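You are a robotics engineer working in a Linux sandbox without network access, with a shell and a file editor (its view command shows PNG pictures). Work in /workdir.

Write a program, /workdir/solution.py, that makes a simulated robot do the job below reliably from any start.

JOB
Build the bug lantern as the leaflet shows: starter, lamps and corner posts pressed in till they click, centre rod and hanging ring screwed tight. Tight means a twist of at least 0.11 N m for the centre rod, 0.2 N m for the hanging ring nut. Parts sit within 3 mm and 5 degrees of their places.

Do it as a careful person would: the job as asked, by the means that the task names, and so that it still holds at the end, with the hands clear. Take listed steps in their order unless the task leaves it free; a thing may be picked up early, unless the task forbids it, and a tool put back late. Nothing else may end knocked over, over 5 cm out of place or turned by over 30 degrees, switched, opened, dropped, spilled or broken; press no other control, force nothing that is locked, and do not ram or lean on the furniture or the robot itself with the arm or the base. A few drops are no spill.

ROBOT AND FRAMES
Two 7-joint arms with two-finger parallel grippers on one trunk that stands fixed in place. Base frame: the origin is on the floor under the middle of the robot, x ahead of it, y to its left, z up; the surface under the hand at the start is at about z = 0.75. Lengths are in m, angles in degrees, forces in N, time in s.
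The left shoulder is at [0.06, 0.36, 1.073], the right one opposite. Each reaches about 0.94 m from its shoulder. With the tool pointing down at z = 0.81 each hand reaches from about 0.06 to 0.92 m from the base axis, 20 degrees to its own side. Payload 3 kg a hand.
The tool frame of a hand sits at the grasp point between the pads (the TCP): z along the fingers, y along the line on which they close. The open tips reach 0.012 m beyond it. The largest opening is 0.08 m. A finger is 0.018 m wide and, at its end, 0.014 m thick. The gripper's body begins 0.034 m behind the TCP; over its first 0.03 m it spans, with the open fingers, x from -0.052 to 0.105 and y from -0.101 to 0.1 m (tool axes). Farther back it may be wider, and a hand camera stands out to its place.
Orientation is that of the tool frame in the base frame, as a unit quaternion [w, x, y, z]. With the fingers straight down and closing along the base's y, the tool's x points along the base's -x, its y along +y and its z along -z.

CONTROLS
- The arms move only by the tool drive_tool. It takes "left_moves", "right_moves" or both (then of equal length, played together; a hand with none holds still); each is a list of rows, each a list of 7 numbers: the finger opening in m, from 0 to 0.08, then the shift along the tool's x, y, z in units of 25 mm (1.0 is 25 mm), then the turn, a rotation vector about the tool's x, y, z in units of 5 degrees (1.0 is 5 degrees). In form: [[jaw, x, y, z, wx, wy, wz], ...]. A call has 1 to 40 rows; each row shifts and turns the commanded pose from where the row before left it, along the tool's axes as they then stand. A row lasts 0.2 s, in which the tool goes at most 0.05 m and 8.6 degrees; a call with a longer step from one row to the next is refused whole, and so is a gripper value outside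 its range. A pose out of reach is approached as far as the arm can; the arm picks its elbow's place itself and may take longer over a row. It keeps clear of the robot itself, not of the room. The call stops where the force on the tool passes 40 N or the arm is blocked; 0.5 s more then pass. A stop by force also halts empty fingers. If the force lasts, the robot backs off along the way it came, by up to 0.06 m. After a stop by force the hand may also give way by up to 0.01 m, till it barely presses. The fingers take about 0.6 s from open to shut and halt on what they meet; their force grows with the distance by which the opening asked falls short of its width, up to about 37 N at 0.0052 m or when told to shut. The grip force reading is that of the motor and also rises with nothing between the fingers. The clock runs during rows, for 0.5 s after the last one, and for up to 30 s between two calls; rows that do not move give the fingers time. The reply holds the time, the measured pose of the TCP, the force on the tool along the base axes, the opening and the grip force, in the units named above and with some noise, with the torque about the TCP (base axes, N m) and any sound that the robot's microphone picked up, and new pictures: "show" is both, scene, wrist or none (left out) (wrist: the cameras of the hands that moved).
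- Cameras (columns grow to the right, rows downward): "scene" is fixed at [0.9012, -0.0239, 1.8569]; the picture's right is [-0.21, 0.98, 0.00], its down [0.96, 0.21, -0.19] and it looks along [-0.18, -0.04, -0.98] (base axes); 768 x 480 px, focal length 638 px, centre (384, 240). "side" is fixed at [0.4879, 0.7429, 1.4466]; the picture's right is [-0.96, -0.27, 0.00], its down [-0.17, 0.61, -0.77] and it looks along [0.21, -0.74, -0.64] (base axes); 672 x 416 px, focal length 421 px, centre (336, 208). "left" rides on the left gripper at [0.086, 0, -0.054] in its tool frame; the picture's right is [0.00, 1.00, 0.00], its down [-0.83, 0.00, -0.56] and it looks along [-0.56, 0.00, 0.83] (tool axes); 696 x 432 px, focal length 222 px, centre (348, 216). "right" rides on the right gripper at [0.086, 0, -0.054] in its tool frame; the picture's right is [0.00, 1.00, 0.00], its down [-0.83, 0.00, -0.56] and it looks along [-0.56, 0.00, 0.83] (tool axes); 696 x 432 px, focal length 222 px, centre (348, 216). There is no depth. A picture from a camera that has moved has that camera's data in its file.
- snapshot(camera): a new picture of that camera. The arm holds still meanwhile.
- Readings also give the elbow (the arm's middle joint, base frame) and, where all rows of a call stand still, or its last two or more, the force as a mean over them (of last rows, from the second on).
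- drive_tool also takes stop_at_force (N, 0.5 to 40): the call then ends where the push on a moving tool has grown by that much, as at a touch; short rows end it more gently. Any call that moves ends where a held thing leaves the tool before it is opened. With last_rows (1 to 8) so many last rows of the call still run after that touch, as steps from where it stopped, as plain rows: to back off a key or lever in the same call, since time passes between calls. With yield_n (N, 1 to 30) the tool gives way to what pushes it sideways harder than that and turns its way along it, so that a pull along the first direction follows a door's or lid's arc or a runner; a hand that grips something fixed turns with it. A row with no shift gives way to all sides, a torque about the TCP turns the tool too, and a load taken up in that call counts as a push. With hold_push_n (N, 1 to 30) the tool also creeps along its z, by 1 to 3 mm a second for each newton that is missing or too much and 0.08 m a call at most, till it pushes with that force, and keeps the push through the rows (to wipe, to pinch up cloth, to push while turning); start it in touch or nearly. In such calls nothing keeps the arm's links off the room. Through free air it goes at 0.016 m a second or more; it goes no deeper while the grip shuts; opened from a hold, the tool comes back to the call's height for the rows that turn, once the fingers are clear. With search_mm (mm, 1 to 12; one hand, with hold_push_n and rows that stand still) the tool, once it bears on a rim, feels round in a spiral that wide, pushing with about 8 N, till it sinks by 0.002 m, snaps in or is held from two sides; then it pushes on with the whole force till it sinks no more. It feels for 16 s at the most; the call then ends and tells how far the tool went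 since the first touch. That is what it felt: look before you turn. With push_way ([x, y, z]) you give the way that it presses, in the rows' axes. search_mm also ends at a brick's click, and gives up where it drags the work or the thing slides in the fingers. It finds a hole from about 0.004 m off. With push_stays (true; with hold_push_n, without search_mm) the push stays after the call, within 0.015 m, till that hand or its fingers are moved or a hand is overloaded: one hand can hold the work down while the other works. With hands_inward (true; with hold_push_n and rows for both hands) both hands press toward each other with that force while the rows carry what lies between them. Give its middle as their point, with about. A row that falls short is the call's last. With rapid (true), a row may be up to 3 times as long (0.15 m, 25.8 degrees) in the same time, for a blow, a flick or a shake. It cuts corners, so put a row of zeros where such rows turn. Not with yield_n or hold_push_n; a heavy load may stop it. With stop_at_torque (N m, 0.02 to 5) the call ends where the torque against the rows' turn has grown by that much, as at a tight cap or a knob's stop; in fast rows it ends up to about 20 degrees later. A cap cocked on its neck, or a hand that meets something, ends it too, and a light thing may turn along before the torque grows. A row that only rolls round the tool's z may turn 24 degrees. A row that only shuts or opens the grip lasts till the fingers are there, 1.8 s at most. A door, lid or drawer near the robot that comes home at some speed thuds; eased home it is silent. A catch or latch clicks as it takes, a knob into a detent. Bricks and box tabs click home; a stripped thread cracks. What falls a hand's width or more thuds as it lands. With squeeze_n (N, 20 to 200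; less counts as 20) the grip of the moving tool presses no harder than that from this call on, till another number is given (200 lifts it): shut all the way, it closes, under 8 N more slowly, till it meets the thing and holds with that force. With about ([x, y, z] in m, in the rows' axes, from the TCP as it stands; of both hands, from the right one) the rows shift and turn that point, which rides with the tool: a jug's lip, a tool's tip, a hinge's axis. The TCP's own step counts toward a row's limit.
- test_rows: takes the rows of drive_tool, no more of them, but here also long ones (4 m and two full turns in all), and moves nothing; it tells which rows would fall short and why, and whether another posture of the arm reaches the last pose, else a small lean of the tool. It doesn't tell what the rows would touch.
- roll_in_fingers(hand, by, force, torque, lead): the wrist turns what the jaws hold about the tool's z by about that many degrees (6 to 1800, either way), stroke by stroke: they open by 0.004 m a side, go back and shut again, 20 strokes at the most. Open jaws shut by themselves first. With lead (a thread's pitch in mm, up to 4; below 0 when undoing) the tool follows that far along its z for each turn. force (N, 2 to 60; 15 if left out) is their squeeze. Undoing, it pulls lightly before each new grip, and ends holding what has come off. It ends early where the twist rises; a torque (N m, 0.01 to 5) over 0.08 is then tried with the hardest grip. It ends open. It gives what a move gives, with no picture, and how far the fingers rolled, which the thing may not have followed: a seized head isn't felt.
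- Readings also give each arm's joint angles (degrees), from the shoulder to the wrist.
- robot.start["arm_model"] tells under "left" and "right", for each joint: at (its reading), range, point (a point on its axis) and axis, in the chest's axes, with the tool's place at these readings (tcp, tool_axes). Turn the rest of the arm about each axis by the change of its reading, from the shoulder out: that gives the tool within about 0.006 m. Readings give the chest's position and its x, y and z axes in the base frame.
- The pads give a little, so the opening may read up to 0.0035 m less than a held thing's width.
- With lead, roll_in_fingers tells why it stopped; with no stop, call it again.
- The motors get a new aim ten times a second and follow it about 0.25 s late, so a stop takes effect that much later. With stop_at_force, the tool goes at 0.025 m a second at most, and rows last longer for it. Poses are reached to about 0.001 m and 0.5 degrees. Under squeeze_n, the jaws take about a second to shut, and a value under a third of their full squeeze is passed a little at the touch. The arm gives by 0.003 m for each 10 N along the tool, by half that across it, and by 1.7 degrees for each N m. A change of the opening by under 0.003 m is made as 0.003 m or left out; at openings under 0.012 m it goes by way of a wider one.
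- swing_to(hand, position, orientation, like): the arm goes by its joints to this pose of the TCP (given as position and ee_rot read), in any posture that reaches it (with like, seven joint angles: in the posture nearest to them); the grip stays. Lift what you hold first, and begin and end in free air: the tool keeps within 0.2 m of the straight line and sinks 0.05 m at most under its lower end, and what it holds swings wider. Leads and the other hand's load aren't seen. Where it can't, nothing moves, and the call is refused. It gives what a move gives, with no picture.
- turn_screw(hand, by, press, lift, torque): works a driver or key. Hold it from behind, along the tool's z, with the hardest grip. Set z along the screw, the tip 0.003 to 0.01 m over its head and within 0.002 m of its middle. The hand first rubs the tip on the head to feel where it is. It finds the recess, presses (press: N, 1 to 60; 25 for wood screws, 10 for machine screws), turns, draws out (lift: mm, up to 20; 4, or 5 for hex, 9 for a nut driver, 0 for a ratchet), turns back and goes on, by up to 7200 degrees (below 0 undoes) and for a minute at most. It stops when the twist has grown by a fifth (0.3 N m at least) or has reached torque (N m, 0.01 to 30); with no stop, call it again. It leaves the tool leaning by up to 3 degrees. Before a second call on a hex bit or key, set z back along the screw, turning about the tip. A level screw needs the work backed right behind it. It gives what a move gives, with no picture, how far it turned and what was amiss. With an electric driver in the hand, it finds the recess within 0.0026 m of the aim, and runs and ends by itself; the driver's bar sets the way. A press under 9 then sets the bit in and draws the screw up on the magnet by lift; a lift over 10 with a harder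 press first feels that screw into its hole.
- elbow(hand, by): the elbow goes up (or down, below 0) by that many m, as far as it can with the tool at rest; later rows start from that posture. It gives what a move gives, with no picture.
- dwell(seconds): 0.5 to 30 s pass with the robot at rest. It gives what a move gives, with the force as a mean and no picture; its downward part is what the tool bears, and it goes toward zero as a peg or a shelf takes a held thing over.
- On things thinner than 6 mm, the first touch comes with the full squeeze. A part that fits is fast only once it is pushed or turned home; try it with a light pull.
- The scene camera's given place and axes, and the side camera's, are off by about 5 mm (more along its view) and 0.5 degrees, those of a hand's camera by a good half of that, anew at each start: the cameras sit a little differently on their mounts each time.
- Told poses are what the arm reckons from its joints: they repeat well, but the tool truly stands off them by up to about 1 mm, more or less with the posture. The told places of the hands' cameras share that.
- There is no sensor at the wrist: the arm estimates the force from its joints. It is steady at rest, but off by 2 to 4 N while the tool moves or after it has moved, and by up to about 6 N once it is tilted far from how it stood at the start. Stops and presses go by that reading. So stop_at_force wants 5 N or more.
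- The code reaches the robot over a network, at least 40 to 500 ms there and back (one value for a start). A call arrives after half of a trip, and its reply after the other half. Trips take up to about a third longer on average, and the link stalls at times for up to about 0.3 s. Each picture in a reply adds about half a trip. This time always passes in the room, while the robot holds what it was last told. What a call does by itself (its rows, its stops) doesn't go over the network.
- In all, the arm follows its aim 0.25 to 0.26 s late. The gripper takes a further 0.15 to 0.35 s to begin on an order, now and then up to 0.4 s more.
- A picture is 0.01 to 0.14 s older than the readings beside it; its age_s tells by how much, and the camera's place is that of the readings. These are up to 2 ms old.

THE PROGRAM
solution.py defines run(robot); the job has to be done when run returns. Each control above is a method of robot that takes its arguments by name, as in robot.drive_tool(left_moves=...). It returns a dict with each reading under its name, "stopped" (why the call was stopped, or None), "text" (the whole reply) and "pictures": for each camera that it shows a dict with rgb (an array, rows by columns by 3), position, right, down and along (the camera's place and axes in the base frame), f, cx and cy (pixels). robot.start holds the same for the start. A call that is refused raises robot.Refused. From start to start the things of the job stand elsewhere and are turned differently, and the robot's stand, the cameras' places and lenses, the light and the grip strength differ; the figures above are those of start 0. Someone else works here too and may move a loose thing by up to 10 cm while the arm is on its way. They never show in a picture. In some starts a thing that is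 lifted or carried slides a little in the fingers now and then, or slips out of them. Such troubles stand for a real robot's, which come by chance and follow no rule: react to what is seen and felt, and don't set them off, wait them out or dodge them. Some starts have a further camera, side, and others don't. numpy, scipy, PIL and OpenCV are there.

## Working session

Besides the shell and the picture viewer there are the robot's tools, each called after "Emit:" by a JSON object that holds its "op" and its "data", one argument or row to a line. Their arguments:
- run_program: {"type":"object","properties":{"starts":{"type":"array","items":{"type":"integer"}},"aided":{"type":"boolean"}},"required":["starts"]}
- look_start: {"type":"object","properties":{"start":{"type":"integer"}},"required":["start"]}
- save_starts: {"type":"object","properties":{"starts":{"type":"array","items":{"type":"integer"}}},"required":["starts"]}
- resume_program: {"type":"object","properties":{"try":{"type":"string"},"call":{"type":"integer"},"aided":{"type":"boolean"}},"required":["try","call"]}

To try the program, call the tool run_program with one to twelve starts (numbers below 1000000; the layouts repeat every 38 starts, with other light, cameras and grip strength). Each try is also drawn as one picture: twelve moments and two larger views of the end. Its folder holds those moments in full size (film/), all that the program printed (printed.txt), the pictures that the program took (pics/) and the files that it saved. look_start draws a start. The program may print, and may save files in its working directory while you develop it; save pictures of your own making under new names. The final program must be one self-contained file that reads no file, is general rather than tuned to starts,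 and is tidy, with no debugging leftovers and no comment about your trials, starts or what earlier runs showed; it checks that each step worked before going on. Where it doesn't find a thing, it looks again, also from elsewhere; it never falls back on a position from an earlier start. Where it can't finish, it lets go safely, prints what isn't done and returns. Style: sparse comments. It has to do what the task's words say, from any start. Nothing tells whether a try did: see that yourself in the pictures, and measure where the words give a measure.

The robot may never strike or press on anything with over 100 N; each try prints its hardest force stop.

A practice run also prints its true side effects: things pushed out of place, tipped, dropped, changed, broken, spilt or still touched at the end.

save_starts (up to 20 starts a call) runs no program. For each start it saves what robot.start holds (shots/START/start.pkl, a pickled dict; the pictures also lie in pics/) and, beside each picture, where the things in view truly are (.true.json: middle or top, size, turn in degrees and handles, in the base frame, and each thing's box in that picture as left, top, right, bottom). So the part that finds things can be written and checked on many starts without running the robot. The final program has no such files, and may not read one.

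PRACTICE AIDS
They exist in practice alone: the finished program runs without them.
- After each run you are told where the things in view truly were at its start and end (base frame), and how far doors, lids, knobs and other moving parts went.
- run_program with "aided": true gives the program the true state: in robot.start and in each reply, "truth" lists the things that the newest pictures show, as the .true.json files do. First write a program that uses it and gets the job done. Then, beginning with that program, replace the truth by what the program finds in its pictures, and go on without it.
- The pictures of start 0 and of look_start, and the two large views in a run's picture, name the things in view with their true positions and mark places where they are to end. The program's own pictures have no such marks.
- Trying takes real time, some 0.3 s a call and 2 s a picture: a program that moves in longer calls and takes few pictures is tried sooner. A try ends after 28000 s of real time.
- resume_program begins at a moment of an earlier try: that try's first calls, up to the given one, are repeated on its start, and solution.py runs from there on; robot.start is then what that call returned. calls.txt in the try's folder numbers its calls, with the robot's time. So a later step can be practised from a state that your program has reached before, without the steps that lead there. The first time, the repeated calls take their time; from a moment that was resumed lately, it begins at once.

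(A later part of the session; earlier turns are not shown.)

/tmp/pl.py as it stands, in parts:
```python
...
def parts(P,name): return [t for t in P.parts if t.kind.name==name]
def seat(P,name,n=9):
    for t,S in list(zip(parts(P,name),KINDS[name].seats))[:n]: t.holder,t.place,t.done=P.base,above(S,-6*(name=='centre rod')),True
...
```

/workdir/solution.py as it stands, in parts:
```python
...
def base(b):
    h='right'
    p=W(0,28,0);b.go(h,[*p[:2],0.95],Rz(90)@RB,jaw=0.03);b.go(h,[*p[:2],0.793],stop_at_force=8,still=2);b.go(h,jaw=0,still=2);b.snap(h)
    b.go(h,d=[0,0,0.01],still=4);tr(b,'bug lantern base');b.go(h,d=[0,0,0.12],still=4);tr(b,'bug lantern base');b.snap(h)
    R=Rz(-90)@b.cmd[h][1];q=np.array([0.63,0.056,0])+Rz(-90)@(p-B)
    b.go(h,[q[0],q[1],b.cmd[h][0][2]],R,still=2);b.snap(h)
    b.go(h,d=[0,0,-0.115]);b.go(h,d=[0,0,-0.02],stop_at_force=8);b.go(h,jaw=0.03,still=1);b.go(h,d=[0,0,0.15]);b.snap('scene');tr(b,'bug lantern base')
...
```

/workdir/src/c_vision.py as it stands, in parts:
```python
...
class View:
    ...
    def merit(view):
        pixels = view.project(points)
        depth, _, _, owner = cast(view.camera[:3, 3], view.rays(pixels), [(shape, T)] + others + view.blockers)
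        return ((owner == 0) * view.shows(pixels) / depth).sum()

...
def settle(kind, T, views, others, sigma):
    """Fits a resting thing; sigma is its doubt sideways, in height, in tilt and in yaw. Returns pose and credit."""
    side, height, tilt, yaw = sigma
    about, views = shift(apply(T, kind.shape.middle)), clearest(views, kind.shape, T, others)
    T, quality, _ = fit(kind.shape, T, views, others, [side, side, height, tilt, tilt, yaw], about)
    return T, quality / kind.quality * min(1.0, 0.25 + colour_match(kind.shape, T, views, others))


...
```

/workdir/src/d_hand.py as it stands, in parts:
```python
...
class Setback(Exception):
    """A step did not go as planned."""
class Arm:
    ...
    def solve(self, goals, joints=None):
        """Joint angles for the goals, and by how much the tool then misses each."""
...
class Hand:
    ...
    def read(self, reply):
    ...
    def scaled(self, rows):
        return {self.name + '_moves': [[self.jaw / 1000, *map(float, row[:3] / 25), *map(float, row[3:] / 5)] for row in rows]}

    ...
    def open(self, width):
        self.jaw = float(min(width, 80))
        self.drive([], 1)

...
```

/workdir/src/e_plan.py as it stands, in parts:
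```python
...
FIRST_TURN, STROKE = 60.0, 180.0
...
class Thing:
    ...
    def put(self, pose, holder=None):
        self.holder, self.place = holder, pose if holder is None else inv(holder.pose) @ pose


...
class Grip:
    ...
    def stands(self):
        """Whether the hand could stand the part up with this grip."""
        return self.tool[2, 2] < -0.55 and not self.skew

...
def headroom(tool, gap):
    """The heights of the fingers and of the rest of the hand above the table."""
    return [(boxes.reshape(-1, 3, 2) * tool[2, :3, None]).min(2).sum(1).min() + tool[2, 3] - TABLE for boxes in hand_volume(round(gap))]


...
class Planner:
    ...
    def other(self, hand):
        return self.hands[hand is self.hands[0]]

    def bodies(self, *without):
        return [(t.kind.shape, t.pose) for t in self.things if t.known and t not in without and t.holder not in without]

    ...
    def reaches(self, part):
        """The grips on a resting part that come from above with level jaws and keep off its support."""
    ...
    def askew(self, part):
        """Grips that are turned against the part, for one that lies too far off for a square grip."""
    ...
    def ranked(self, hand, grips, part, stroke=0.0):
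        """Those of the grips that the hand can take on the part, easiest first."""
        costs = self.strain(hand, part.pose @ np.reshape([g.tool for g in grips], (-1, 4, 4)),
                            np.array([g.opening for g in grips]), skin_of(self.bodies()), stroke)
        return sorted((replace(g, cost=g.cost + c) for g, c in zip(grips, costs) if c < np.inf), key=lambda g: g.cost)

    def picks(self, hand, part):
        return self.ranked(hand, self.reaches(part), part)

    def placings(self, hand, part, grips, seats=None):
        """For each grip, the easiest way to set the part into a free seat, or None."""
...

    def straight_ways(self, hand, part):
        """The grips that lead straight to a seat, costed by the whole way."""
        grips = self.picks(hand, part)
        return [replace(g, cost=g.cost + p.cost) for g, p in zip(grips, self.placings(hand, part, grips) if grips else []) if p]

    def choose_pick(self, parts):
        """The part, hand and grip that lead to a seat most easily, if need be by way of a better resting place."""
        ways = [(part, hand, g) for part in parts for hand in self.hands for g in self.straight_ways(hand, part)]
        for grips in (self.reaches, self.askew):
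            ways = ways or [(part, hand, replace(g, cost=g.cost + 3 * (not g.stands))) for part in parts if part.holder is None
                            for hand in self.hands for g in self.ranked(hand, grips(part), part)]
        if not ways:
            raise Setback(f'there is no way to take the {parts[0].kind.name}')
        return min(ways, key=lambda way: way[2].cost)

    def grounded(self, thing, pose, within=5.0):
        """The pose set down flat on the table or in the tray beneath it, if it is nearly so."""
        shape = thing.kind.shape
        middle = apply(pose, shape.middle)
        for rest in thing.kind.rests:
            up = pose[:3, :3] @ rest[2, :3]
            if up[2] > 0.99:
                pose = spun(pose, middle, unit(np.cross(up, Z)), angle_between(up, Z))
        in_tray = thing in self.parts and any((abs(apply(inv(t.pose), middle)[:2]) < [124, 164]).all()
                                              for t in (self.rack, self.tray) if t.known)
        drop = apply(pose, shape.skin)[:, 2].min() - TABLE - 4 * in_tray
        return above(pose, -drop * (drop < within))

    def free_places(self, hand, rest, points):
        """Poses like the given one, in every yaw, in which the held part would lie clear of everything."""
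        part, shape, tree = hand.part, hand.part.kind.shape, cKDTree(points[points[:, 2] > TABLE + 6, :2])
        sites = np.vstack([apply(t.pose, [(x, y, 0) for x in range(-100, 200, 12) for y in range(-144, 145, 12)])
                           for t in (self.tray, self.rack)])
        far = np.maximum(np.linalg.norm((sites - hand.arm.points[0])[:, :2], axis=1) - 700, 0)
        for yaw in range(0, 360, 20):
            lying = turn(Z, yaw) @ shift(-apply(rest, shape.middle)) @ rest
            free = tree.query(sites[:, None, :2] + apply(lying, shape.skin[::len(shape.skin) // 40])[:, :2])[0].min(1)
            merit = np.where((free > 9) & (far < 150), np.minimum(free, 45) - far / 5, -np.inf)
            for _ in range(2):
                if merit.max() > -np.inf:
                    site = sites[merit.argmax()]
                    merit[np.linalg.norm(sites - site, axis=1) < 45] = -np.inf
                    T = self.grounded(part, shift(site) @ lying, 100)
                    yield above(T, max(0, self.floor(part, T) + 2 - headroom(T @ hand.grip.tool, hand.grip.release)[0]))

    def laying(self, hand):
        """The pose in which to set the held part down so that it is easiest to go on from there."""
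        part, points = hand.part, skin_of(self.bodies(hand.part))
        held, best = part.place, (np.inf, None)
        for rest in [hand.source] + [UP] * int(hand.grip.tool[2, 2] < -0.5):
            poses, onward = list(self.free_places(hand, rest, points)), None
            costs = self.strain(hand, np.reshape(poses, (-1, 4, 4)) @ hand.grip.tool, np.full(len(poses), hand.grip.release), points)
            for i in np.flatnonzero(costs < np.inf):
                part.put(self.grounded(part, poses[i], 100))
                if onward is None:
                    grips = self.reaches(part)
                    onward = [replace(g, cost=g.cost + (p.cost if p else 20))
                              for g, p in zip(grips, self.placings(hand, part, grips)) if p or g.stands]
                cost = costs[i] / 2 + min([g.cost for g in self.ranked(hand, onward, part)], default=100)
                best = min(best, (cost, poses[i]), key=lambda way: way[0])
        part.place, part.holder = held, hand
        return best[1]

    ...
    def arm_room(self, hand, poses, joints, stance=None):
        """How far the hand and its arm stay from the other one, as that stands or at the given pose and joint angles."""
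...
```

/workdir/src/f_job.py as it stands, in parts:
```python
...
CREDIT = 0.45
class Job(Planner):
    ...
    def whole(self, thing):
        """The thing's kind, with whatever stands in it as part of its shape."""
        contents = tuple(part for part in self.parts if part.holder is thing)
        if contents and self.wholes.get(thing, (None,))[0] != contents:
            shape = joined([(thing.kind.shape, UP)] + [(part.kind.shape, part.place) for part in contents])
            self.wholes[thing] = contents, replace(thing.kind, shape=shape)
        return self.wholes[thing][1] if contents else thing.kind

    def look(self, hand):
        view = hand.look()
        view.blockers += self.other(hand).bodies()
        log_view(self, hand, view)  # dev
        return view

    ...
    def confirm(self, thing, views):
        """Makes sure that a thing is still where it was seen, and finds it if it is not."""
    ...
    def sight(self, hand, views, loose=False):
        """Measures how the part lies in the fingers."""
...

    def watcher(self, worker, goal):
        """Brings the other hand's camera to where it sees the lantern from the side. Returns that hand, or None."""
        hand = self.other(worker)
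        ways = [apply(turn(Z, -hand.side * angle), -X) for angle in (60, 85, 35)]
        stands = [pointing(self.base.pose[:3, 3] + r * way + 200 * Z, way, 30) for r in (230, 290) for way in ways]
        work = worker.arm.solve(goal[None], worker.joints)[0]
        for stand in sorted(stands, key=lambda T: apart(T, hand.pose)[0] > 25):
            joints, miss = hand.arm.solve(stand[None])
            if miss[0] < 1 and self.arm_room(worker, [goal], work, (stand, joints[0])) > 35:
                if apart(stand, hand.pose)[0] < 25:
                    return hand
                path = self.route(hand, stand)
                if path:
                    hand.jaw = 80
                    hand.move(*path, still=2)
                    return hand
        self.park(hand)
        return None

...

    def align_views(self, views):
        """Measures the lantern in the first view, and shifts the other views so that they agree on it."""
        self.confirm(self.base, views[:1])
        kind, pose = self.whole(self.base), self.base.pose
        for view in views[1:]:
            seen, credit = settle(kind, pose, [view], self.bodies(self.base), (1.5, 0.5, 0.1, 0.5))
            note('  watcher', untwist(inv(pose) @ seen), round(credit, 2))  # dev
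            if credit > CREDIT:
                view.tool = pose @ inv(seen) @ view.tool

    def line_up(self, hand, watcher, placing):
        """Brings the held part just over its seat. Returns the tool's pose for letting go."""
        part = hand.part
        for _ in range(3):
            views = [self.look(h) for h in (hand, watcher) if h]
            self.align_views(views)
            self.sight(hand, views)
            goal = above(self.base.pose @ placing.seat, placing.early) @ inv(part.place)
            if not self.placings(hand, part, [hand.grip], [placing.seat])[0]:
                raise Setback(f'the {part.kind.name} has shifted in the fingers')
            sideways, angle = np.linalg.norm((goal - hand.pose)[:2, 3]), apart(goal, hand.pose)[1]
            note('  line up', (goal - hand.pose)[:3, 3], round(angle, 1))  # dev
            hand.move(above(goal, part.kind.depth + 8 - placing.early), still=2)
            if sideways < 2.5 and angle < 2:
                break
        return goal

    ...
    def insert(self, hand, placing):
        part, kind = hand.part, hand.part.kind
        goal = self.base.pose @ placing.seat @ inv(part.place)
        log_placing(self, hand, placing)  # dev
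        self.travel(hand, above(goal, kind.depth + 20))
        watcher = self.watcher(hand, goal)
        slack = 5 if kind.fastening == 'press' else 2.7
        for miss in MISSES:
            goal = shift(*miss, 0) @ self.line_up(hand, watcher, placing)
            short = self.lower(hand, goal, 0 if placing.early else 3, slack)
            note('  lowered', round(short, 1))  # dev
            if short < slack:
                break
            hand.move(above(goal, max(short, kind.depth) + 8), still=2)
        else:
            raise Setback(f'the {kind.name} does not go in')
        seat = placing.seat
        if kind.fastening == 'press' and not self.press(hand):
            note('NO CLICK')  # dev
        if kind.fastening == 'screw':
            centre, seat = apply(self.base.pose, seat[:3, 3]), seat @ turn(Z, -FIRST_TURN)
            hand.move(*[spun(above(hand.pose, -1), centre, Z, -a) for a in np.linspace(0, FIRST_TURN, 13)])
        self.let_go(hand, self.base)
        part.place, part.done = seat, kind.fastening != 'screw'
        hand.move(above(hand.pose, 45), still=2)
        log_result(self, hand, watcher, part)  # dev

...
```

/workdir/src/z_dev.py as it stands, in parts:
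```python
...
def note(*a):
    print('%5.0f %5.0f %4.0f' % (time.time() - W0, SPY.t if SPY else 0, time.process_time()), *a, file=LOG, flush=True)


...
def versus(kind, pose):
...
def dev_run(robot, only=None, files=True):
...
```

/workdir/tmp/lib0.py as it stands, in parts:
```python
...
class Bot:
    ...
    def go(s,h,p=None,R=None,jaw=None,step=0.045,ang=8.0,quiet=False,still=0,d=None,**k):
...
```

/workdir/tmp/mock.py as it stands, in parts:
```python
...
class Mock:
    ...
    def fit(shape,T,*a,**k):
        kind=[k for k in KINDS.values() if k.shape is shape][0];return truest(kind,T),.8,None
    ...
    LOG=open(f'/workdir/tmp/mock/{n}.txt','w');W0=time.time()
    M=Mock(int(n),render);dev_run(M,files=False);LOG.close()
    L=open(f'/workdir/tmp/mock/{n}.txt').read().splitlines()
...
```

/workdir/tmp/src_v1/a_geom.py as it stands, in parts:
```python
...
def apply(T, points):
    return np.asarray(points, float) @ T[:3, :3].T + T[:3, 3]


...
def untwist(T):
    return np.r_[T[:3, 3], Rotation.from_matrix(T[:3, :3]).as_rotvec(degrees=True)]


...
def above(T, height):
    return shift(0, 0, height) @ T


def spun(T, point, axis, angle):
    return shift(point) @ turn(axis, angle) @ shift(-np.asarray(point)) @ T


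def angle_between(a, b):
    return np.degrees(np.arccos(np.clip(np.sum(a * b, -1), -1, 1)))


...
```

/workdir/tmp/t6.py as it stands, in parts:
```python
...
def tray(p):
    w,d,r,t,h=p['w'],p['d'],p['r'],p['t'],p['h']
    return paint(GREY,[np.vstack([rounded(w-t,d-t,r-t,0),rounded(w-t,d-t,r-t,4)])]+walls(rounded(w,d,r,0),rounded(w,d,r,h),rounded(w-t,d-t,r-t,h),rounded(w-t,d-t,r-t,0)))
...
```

```bash
cd /workdir; python3 - <<'EOF'
p='src/e_plan.py';s=open(p).read()
s=s.replace("        return self.tool[2, 2] < -0.55 and not self.skew","        return self.tool[2, 2] < -0.55 and not self.skew and min(headroom(above(self.tool, TABLE), self.release)) > 8")
s=s.replace("for rest in [hand.source] + [UP] * int(hand.grip.tool[2, 2] < -0.5):","for rest in [hand.source] + [UP] * bool(replace(hand.grip, skew=0).stands):")
s=s.replace("                cost = costs[i] / 2 + min([g.cost for g in self.ranked(hand, onward, part)], default=100)","                cost = costs[i] / 2 + min([g.cost for g in self.ranked(hand, onward, part)], default=RNG.uniform(100, 110))")
s=s.replace("g.cost + 3 * (not g.stands)","g.cost + 6 * (not g.stands)")
open(p,'w').write(s)
p='src/d_hand.py';s=open(p).read()
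s=s.replace("[[self.jaw / 1000,","[[min(float(self.jaw), 80) / 1000,").replace("self.jaw = float(min(width, 80))","self.jaw = width")
open(p,'w').write(s)
p='src/f_job.py';s=open(p).read()
a=s.index("    def align_views(");b=s.index("            goal = above(self.base.pose @ placing.seat, placing.early)")
s=s[:a]+'''    def measure(self, hand, watcher):
        """Measures the lantern and the held part against each other."""
        views = [self.look(h) for h in (hand, watcher) if h]
        if hand.part.kind.name == 'roof' and watcher:
            self.sight(hand, views[:1])
            self.confirm(self.base, views[1:])
            pose, quality, _ = fit(ROOF, hand.part.pose, views[1:], self.bodies(hand.part), [1.5, 1.5, 1, 0.1, 0.1, 0.2])
            note('  roof by watcher', untwist(inv(hand.part.pose) @ pose), round(quality, 2), versus(hand.part.kind, pose))  # dev
            return hand.part.put(pose if quality > 0.3 else hand.part.pose, hand)
        if hand.part.kind.name != 'roof':
            self.confirm(self.base, views[:1])
        for view in views[1:]:
            seen, credit = settle(self.whole(self.base), self.base.pose, [view], self.bodies(self.base), (1.5, 0.5, 0.1, 0.5))
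            note('  watcher', untwist(inv(self.base.pose) @ seen), round(credit, 2))  # dev
            if credit > CREDIT:
                view.tool = self.base.pose @ inv(seen) @ view.tool
        self.sight(hand, views)

    def line_up(self, hand, watcher, placing):
        """Brings the held part just over its seat. Returns the tool's pose for letting go."""
        part = hand.part
        for _ in range(3):
            self.measure(hand, watcher)
'''+s[b:]
open(p,'w').write(s)
EOF
export OMP_NUM_THREADS=1; (timeout 570 python3 tmp/mock.py render 2 > tmp/o1.txt 2>&1 &  timeout 570 python3 tmp/mock.py render 39 > tmp/o2.txt 2>&1; wait); cut -c1-200 tmp/o1.txt tmp/o2.txt | uniq -f3 | head -40; grep -E "LAY|PICK lamp|roof by|SETB|AIDED|DONE (roof|hang)" tmp/mock/{2,39}.txt | cut -c1-200 | head -40; tail -3 tmp/mock/2.txt
```

```text
2 lays 7 skews ['-15.4516']   255  1101  252 FINISHED
       164   550  162 GAVE UP too many setbacks
       244   887  241 WARN hands meet right 89 -7.2
       244   892  241 WARN hand hits right hanging ring -0.6
       245   894  242 SETBACK: the right hand has no free way
       245   897  242 WARN hands meet right 90 1.9
39 lays 2 skews ['40.9508']   239   985  236 FINISHED
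       223   779  221 WARN hand hits right hanging ring -0.6
tmp/mock/2.txt:  135   363  134 PICK lamp right spot(0,12,w32) at [-7.   0.  11.8] along [71. -0. 71.] x [-71.  -0.  71.] skew 0 cost 8.8 lean 43 [-23.  71.  24.  63.  32.  33.  88.]
tmp/mock/2.txt:  139   387  137 LAY lamp [ 684.1 -389.5  763.8] z[  3 100  -3] yaw -92.0
tmp/mock/2.txt:  140   396  138 PICK lamp right spot(0,91,w27) at [-9.7  0.  90.7] along [ 87.   0. -50.] x [-50.   0. -87.] skew 0 cost 12.4 lean 32 [ 25.  46. -14.  99. -28.  49. -53.]
tmp/mock/2.txt:  148   429  146 PICK lamp right spot(0,12,w32) at [-10.9   0.8  14.6] along [ 68. -19.  71.] x [-74. -19.  65.] skew -15.4516 cost 13.0 lean 46 [-5. 78. 21. 50. 35. 32. 94.]
tmp/mock/2.txt:  151   446  149 LAY lamp [ 856.3 -424.9  759.8] z[64 77 -3] yaw -129.9
tmp/mock/2.txt:  151   456  149 PICK lamp right spot(0,42,w27) at [-8.   0.  41.7] along [71. -0. 71.] x [-71.   0.  71.] skew 0 cost 8.6 lean 43 [-20.  72.  23.  61.  32.  33.  89.]
tmp/mock/2.txt:  153   466  151 LAY lamp [ 856.3 -424.9  759.8] z[64 77 -3] yaw -129.9
tmp/mock/2.txt:  154   474  152 PICK lamp right spot(0,42,w27) at [-8.  -0.  41.7] along [71. -0. 71.] x [-71.   0.  71.] skew 0 cost 8.6 lean 43 [-20.  72.  23.  61.  32.  33.  89.]
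tmp/mock/2.txt:  156   485  154 LAY lamp [ 856.3 -424.9  759.8] z[64 77 -3] yaw -129.9
tmp/mock/2.txt:  157   493  154 PICK lamp right spot(0,42,w27) at [-8.  -0.  41.7] along [71. -0. 71.] x [-71.  -0.  71.] skew 0 cost 8.6 lean 43 [-20.  72.  23.  61.  32.  33.  89.]
tmp/mock/2.txt:  159   503  156 LAY lamp [ 856.3 -424.9  759.8] z[64 77 -3] yaw -129.9
tmp/mock/2.txt:  159   512  157 PICK lamp right spot(0,42,w27) at [-8.   0.  41.7] along [71. -0. 71.] x [-71.  -0.  71.] skew 0 cost 8.6 lean 43 [-20.  72.  23.  61.  32.  33.  89.]
tmp/mock/2.txt:  161   522  159 LAY lamp [ 856.3 -424.9  759.8] z[64 77 -3] yaw -130.0
tmp/mock/2.txt:  162   530  159 PICK lamp right spot(0,42,w27) at [-8.  -0.  41.7] along [71. -0. 71.] x [-71.  -0.  71.] skew 0 cost 8.6 lean 43 [-20.  72.  23.  61.  32.  33.  89.]
tmp/mock/2.txt:  164   541  161 LAY lamp [ 688.1 -341.2  763.8] z[64 77 -3] yaw -130.0
tmp/mock/2.txt:  237   857  234   roof by watcher [-0.1  0.  -0.4 -0.   0.1  0. ] 0.88 ERR [ 0.   0.  -0.4] tilt 0.1/0.1 yaw -90.1/-0.2
tmp/mock/2.txt:  239   864  236 DONE roof q 0.88 [ 0.6  0.1 -0.2  0.1 -0.1 -0. ] ERR [-0.2  0.5  0.1] tilt 0.1/0.0 yaw -90.0/-0.0
tmp/mock/2.txt:  245   894  242 DONE hanging ring q 0.83 [-0.  -0.1 -0.4  0.1  0.1 -0.1] ERR [0.1 0.  0.1] tilt 0.1/0.0 yaw -60.2/-60.2
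tmp/mock/2.txt:  245   894  242 SETBACK: the right hand has no free way
tmp/mock/2.txt:  255  1095  252 DONE hanging ring q 0.91 [-0.   0.   4.  -0.1 -0.1  0.7] ERR [-0.2 -0.1 -4. ] tilt 0.1/0.0 yaw -60.0/-59.9
tmp/mock/39.txt:  122   312  120 PICK lamp right spot(0,67,w27) at [-8.8  0.  66.7] along [ 87.   0. -50.] x [-50.   0. -87.] skew 0 cost 13.9 lean 32 [ -11.   47.   10.  113.    5.  -11. -197.]
tmp/mock/39.txt:  132   344  130 PICK lamp right spot(0,12,w32) at [-6.9  0.2 17.1] along [ 77. -43. -47.] x [-63. -50. -59.] skew 40.9508 cost 13.7 lean 41 [ 23.  77. -22.  51. -25.  36. -98.]
tmp/mock/39.txt:  135   359  133 LAY lamp [ 796.5 -158.1  763.9] z[-54 -84  -3] yaw 57.0
tmp/mock/39.txt:  136   380  134 PICK lamp right spot(0,91,w27) at [-13.6   0.   90.5] along [ 71.   0. -71.] x [-71.   0. -71.] skew 0 cost 6.1 lean 47 [-26.  56.  40. 102.  55.  11.  62.]
tmp/mock/39.txt:  142   391  140 LAY lamp [ 695.9 -250.   754. ] z[  0   0 100] yaw 140.0
tmp/mock/39.txt:  143   410  140 PICK lamp right spot(0,91,w27) at [ 0.  0. 91.] along [   0.    0. -100.] x [-100.    0.    0.] skew 0 cost 5.1 lean 0 [  10.   34.    0.  105.   -0.   41. -130.]
tmp/mock/39.txt:  217   742  215   roof by watcher [ 0.2  0.5 -0.3  0.1  0.1  0. ] 0.85 ERR [ 0.2  0.4 -0.4] tilt 0.1/0.1 yaw 0.2/90.2
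tmp/mock/39.txt:  219   749  216 DONE roof q 0.89 [-0.1 -1.  -0.2 -0.1 -0.  -0.2] ERR [0.1 0.9 0.1] tilt 0.0/0.0 yaw 0.1/90.0
tmp/mock/39.txt:  225   780  222 DONE hanging ring q 0.85 [ 0.8  0.  -0.1 -0.  -0.3  0.5] ERR [-0.1 -0.2 -0. ] tilt 0.0/0.2 yaw 59.9/59.9
tmp/mock/39.txt:  239   975  236 DONE hanging ring q 0.87 [ 0.2  0.2  3.9  0.7 -0.2 -0.3] ERR [ 0.1 -0.1 -4.1] tilt 0.1/0.0 yaw 59.9/59.9
  255  1100  252     #715 l drive 15  [ 540.   464.6 1040. ] q [ 35 -11 -46 132 -10  56  -5] F [0, 0, 0.0] T [0, 0, 0] gap 10.4/0  
  255  1101  252     #716 r drive 3  [ 540.  -375.4 1040. ] q [ 16 -10 -18 134  -4  55   1] F [0, 0, 0.0] T [0, 0, 0] gap 80.0/0  
  255  1101  252 FINISHED
```

```bash
cd /workdir; python3 - <<'EOF'
p='src/e_plan.py';s=open(p).read()
a=s.index("    def straight_ways(");b=s.index("    def grounded(")
s=s[:a]+'''    def prospects(self, hand, part, grips):
        """The grips, costed by what follows: a seat, standing the part up or just turning it round."""
        leans = [angle_between((part.pose @ g.tool)[:3, 2], -Z) for g in grips]
        return [replace(g, cost=g.cost + (p.cost if p else 25 if g.stands else 50 + lean / 5))
                for g, p, lean in zip(grips, self.placings(hand, part, grips) if grips else [], leans) if p or part.holder is None]

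    def choose_pick(self, parts):
        """The part, hand and grip that lead to a seat most easily."""
        ways = [(part, hand, g) for part in parts for hand in self.hands for g in self.prospects(hand, part, self.picks(hand, part))]
        ways = ways or [(part, hand, g) for part in parts if part.holder is None
                        for hand in self.hands for g in self.ranked(hand, self.askew(part), part)]
        if not ways:
            raise Setback(f'there is no way to take the {parts[0].kind.name}')
        return min(ways, key=lambda way: way[2].cost)

'''+s[b:]
a=s.index("                if onward is None:");b=s.index("                cost = costs[i] / 2")
s=s[:a]+"                onward = onward or self.prospects(hand, part, self.reaches(part))\n"+s[b:]
s=s.replace("default=RNG.uniform(100, 110))","default=100) + RNG.random()")
s=s.replace('''        sites = np.vstack([apply(t.pose, [(x, y, 0) for x in range(-100, 200, 12) for y in range(-144, 145, 12)])
                           for t in (self.tray, self.rack)])
''','''        (x, right, _), left = self.tray.pose[:3, 3], self.rack.pose[1, 3]
        sites = np.array(list(itertools.product(x + np.arange(-100, 200, 12), np.arange(right - 144, left + 145, 12), [TABLE])))
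''')
s=s.replace("            for _ in range(2):\n                if merit.max()","            for _ in range(3):\n                if merit.max()")
open(p,'w').write(s)
p='src/f_job.py';s=open(p).read()
s=s.replace("    def watcher(self, worker, goal):","    def watcher(self, worker, goals):")
s=s.replace("        work = worker.arm.solve(goal[None], worker.joints)[0]","        work = worker.arm.solve(np.array(goals), worker.joints)[0]")
s=s.replace("self.arm_room(worker, [goal], work,","self.arm_room(worker, goals, work,")
s=s.replace("for angle in (60, 85, 35)]","for angle in (60, 85, 35, 110)]")
s=s.replace('''        watcher = self.watcher(hand, goal)
''','''        centre = apply(self.base.pose, placing.seat[:3, 3])
        watcher = self.watcher(hand, [goal, spun(goal, centre, Z, -FIRST_TURN * (kind.fastening == 'screw'))])
''')
open(p,'w').write(s)
EOF
export OMP_NUM_THREADS=1; cat > tmp/lampsonly.py <<'EOF'
import sys
s=open('/workdir/tmp/mock.py').read().replace("dev_run(M,files=False)","dev_run(M,lambda job,name:name in('centre rod','starter','lamp'),files=False)")
exec(s)
EOF
(timeout 570 python3 tmp/lampsonly.py $(seq 0 2 37) > tmp/o1.txt 2>&1 &  timeout 570 python3 tmp/lampsonly.py $(seq 1 2 37) > tmp/o2.txt 2>&1; wait); cut -c1-200 tmp/o1.txt tmp/o2.txt | uniq -f3 | head -80
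```

```text
0 lays 1 skews []    15   217   16 FINISHED
2 lays 4 skews ['-18.3287']    35   294   51 FINISHED
4 lays 2 skews ['52.0397', '53.0081', '53.722', '52.8461', '46.0364']    42   287   93 FINISHED
        11   162   62 SETBACK: the jaws missed the lamp
6 lays 2 skews ['-29.649']    26   252  119 FINISHED
8 lays 0 skews []     9   203  127 FINISHED
10 lays 2 skews ['15.9289']    28   241  155 FINISHED
12 lays 1 skews []    21   221  175 FINISHED
14 lays 2 skews ['-11.9283']    31   251  207 FINISHED
16 lays 0 skews []     9   199  216 FINISHED
18 lays 2 skews ['-46.1571']    24   233  240 FINISHED
20 lays 2 skews []    21   238  261 FINISHED
22 lays 1 skews ['-36.1108']    15   218  276 FINISHED
24 lays 3 skews ['35.7679']    27   274  303 FINISHED
26 lays 1 skews ['35.0689']    15   225  318 FINISHED
28 lays 2 skews ['-35.0358']    27   240  344 FINISHED
30 lays 3 skews ['-28.6264']    31   286  375 FINISHED
32 lays 1 skews ['-24.5736']    14   216  389 FINISHED
34 lays 3 skews ['26.2485']    35   287  423 FINISHED
36 lays 0 skews []     8   189  431 FINISHED
1 lays 2 skews ['36.7072']    28   251   29 FINISHED
3 lays 2 skews ['-13.5153']    28   252   56 FINISHED
5 lays 1 skews ['-23.4138']    26   233   82 FINISHED
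7 lays 3 skews ['32.5361', '28.7983']    37   278  118 FINISHED
9 lays 3 skews ['-21.8558']    37   267  155 FINISHED
11 lays 1 skews []    14   232  169 FINISHED
13 lays 2 skews ['-36.743', '-48.8418', '-28.6984']    31   264  200 FINISHED
        22   197  191 SETBACK: the jaws missed the lamp
15 lays 0 skews ['-55.8156', '-56.4819', '-58.4998', '-55.8142', '-56.1131', '-51.1733', '-58.5456', '-56.6689', '-57.1909', '-54.9004', '-55.3763', '-56.5382']    50   359  250 FINISHED
        11   181  211 SETBACK: the jaws missed the lamp
        50   348  249 GAVE UP too many setbacks
17 lays 1 skews ['39.4786']    22   217  272 FINISHED
19 lays 1 skews []    13   208  284 FINISHED
21 lays 2 skews ['-31.3142', '-21.4643']    34   266  318 FINISHED
23 lays 2 skews ['-30.5346']    18   239  336 FINISHED
25 lays 3 skews []    32   278  368 FINISHED
27 lays 2 skews ['30.2928']    36   235  404 FINISHED
29 lays 6 skews ['-46.8892']   100   327  504 FINISHED
         1    24  405 WARN short left 3 [5.] [ 17.  60.   1.  30.  -1.  90. -72.]
        25   233  429 SETBACK: the left hand has no free way
       100   320  504 GAVE UP too many setbacks
31 lays 1 skews []    12   222  515 FINISHED
33 lays 1 skews []    14   218  530 FINISHED
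35 lays 2 skews ['-11.7678']    25   249  555 FINISHED
37 lays 0 skews []     9   199  563 FINISHED
```

```bash
cd /workdir; ls; wc -l src/*; cat tmp/build.sh
```

```text
pics
runs
shots
solution.py
src
start0
tmp
  205 src/a_geom.py
  173 src/b_shapes.py
  322 src/c_vision.py
  133 src/d_hand.py
  294 src/e_plan.py
  392 src/f_job.py
  204 src/z_dev.py
 1723 total
#!/bin/bash
cd /workdir
if [ "$1" = final ]; then cat src/[a-f]_*.py | grep -v '# dev$' > solution.py; else cat src/[a-f]_*.py src/z_dev.py $1 > solution.py; fi
python3 -m py_compile solution.py && wc -l solution.py
```

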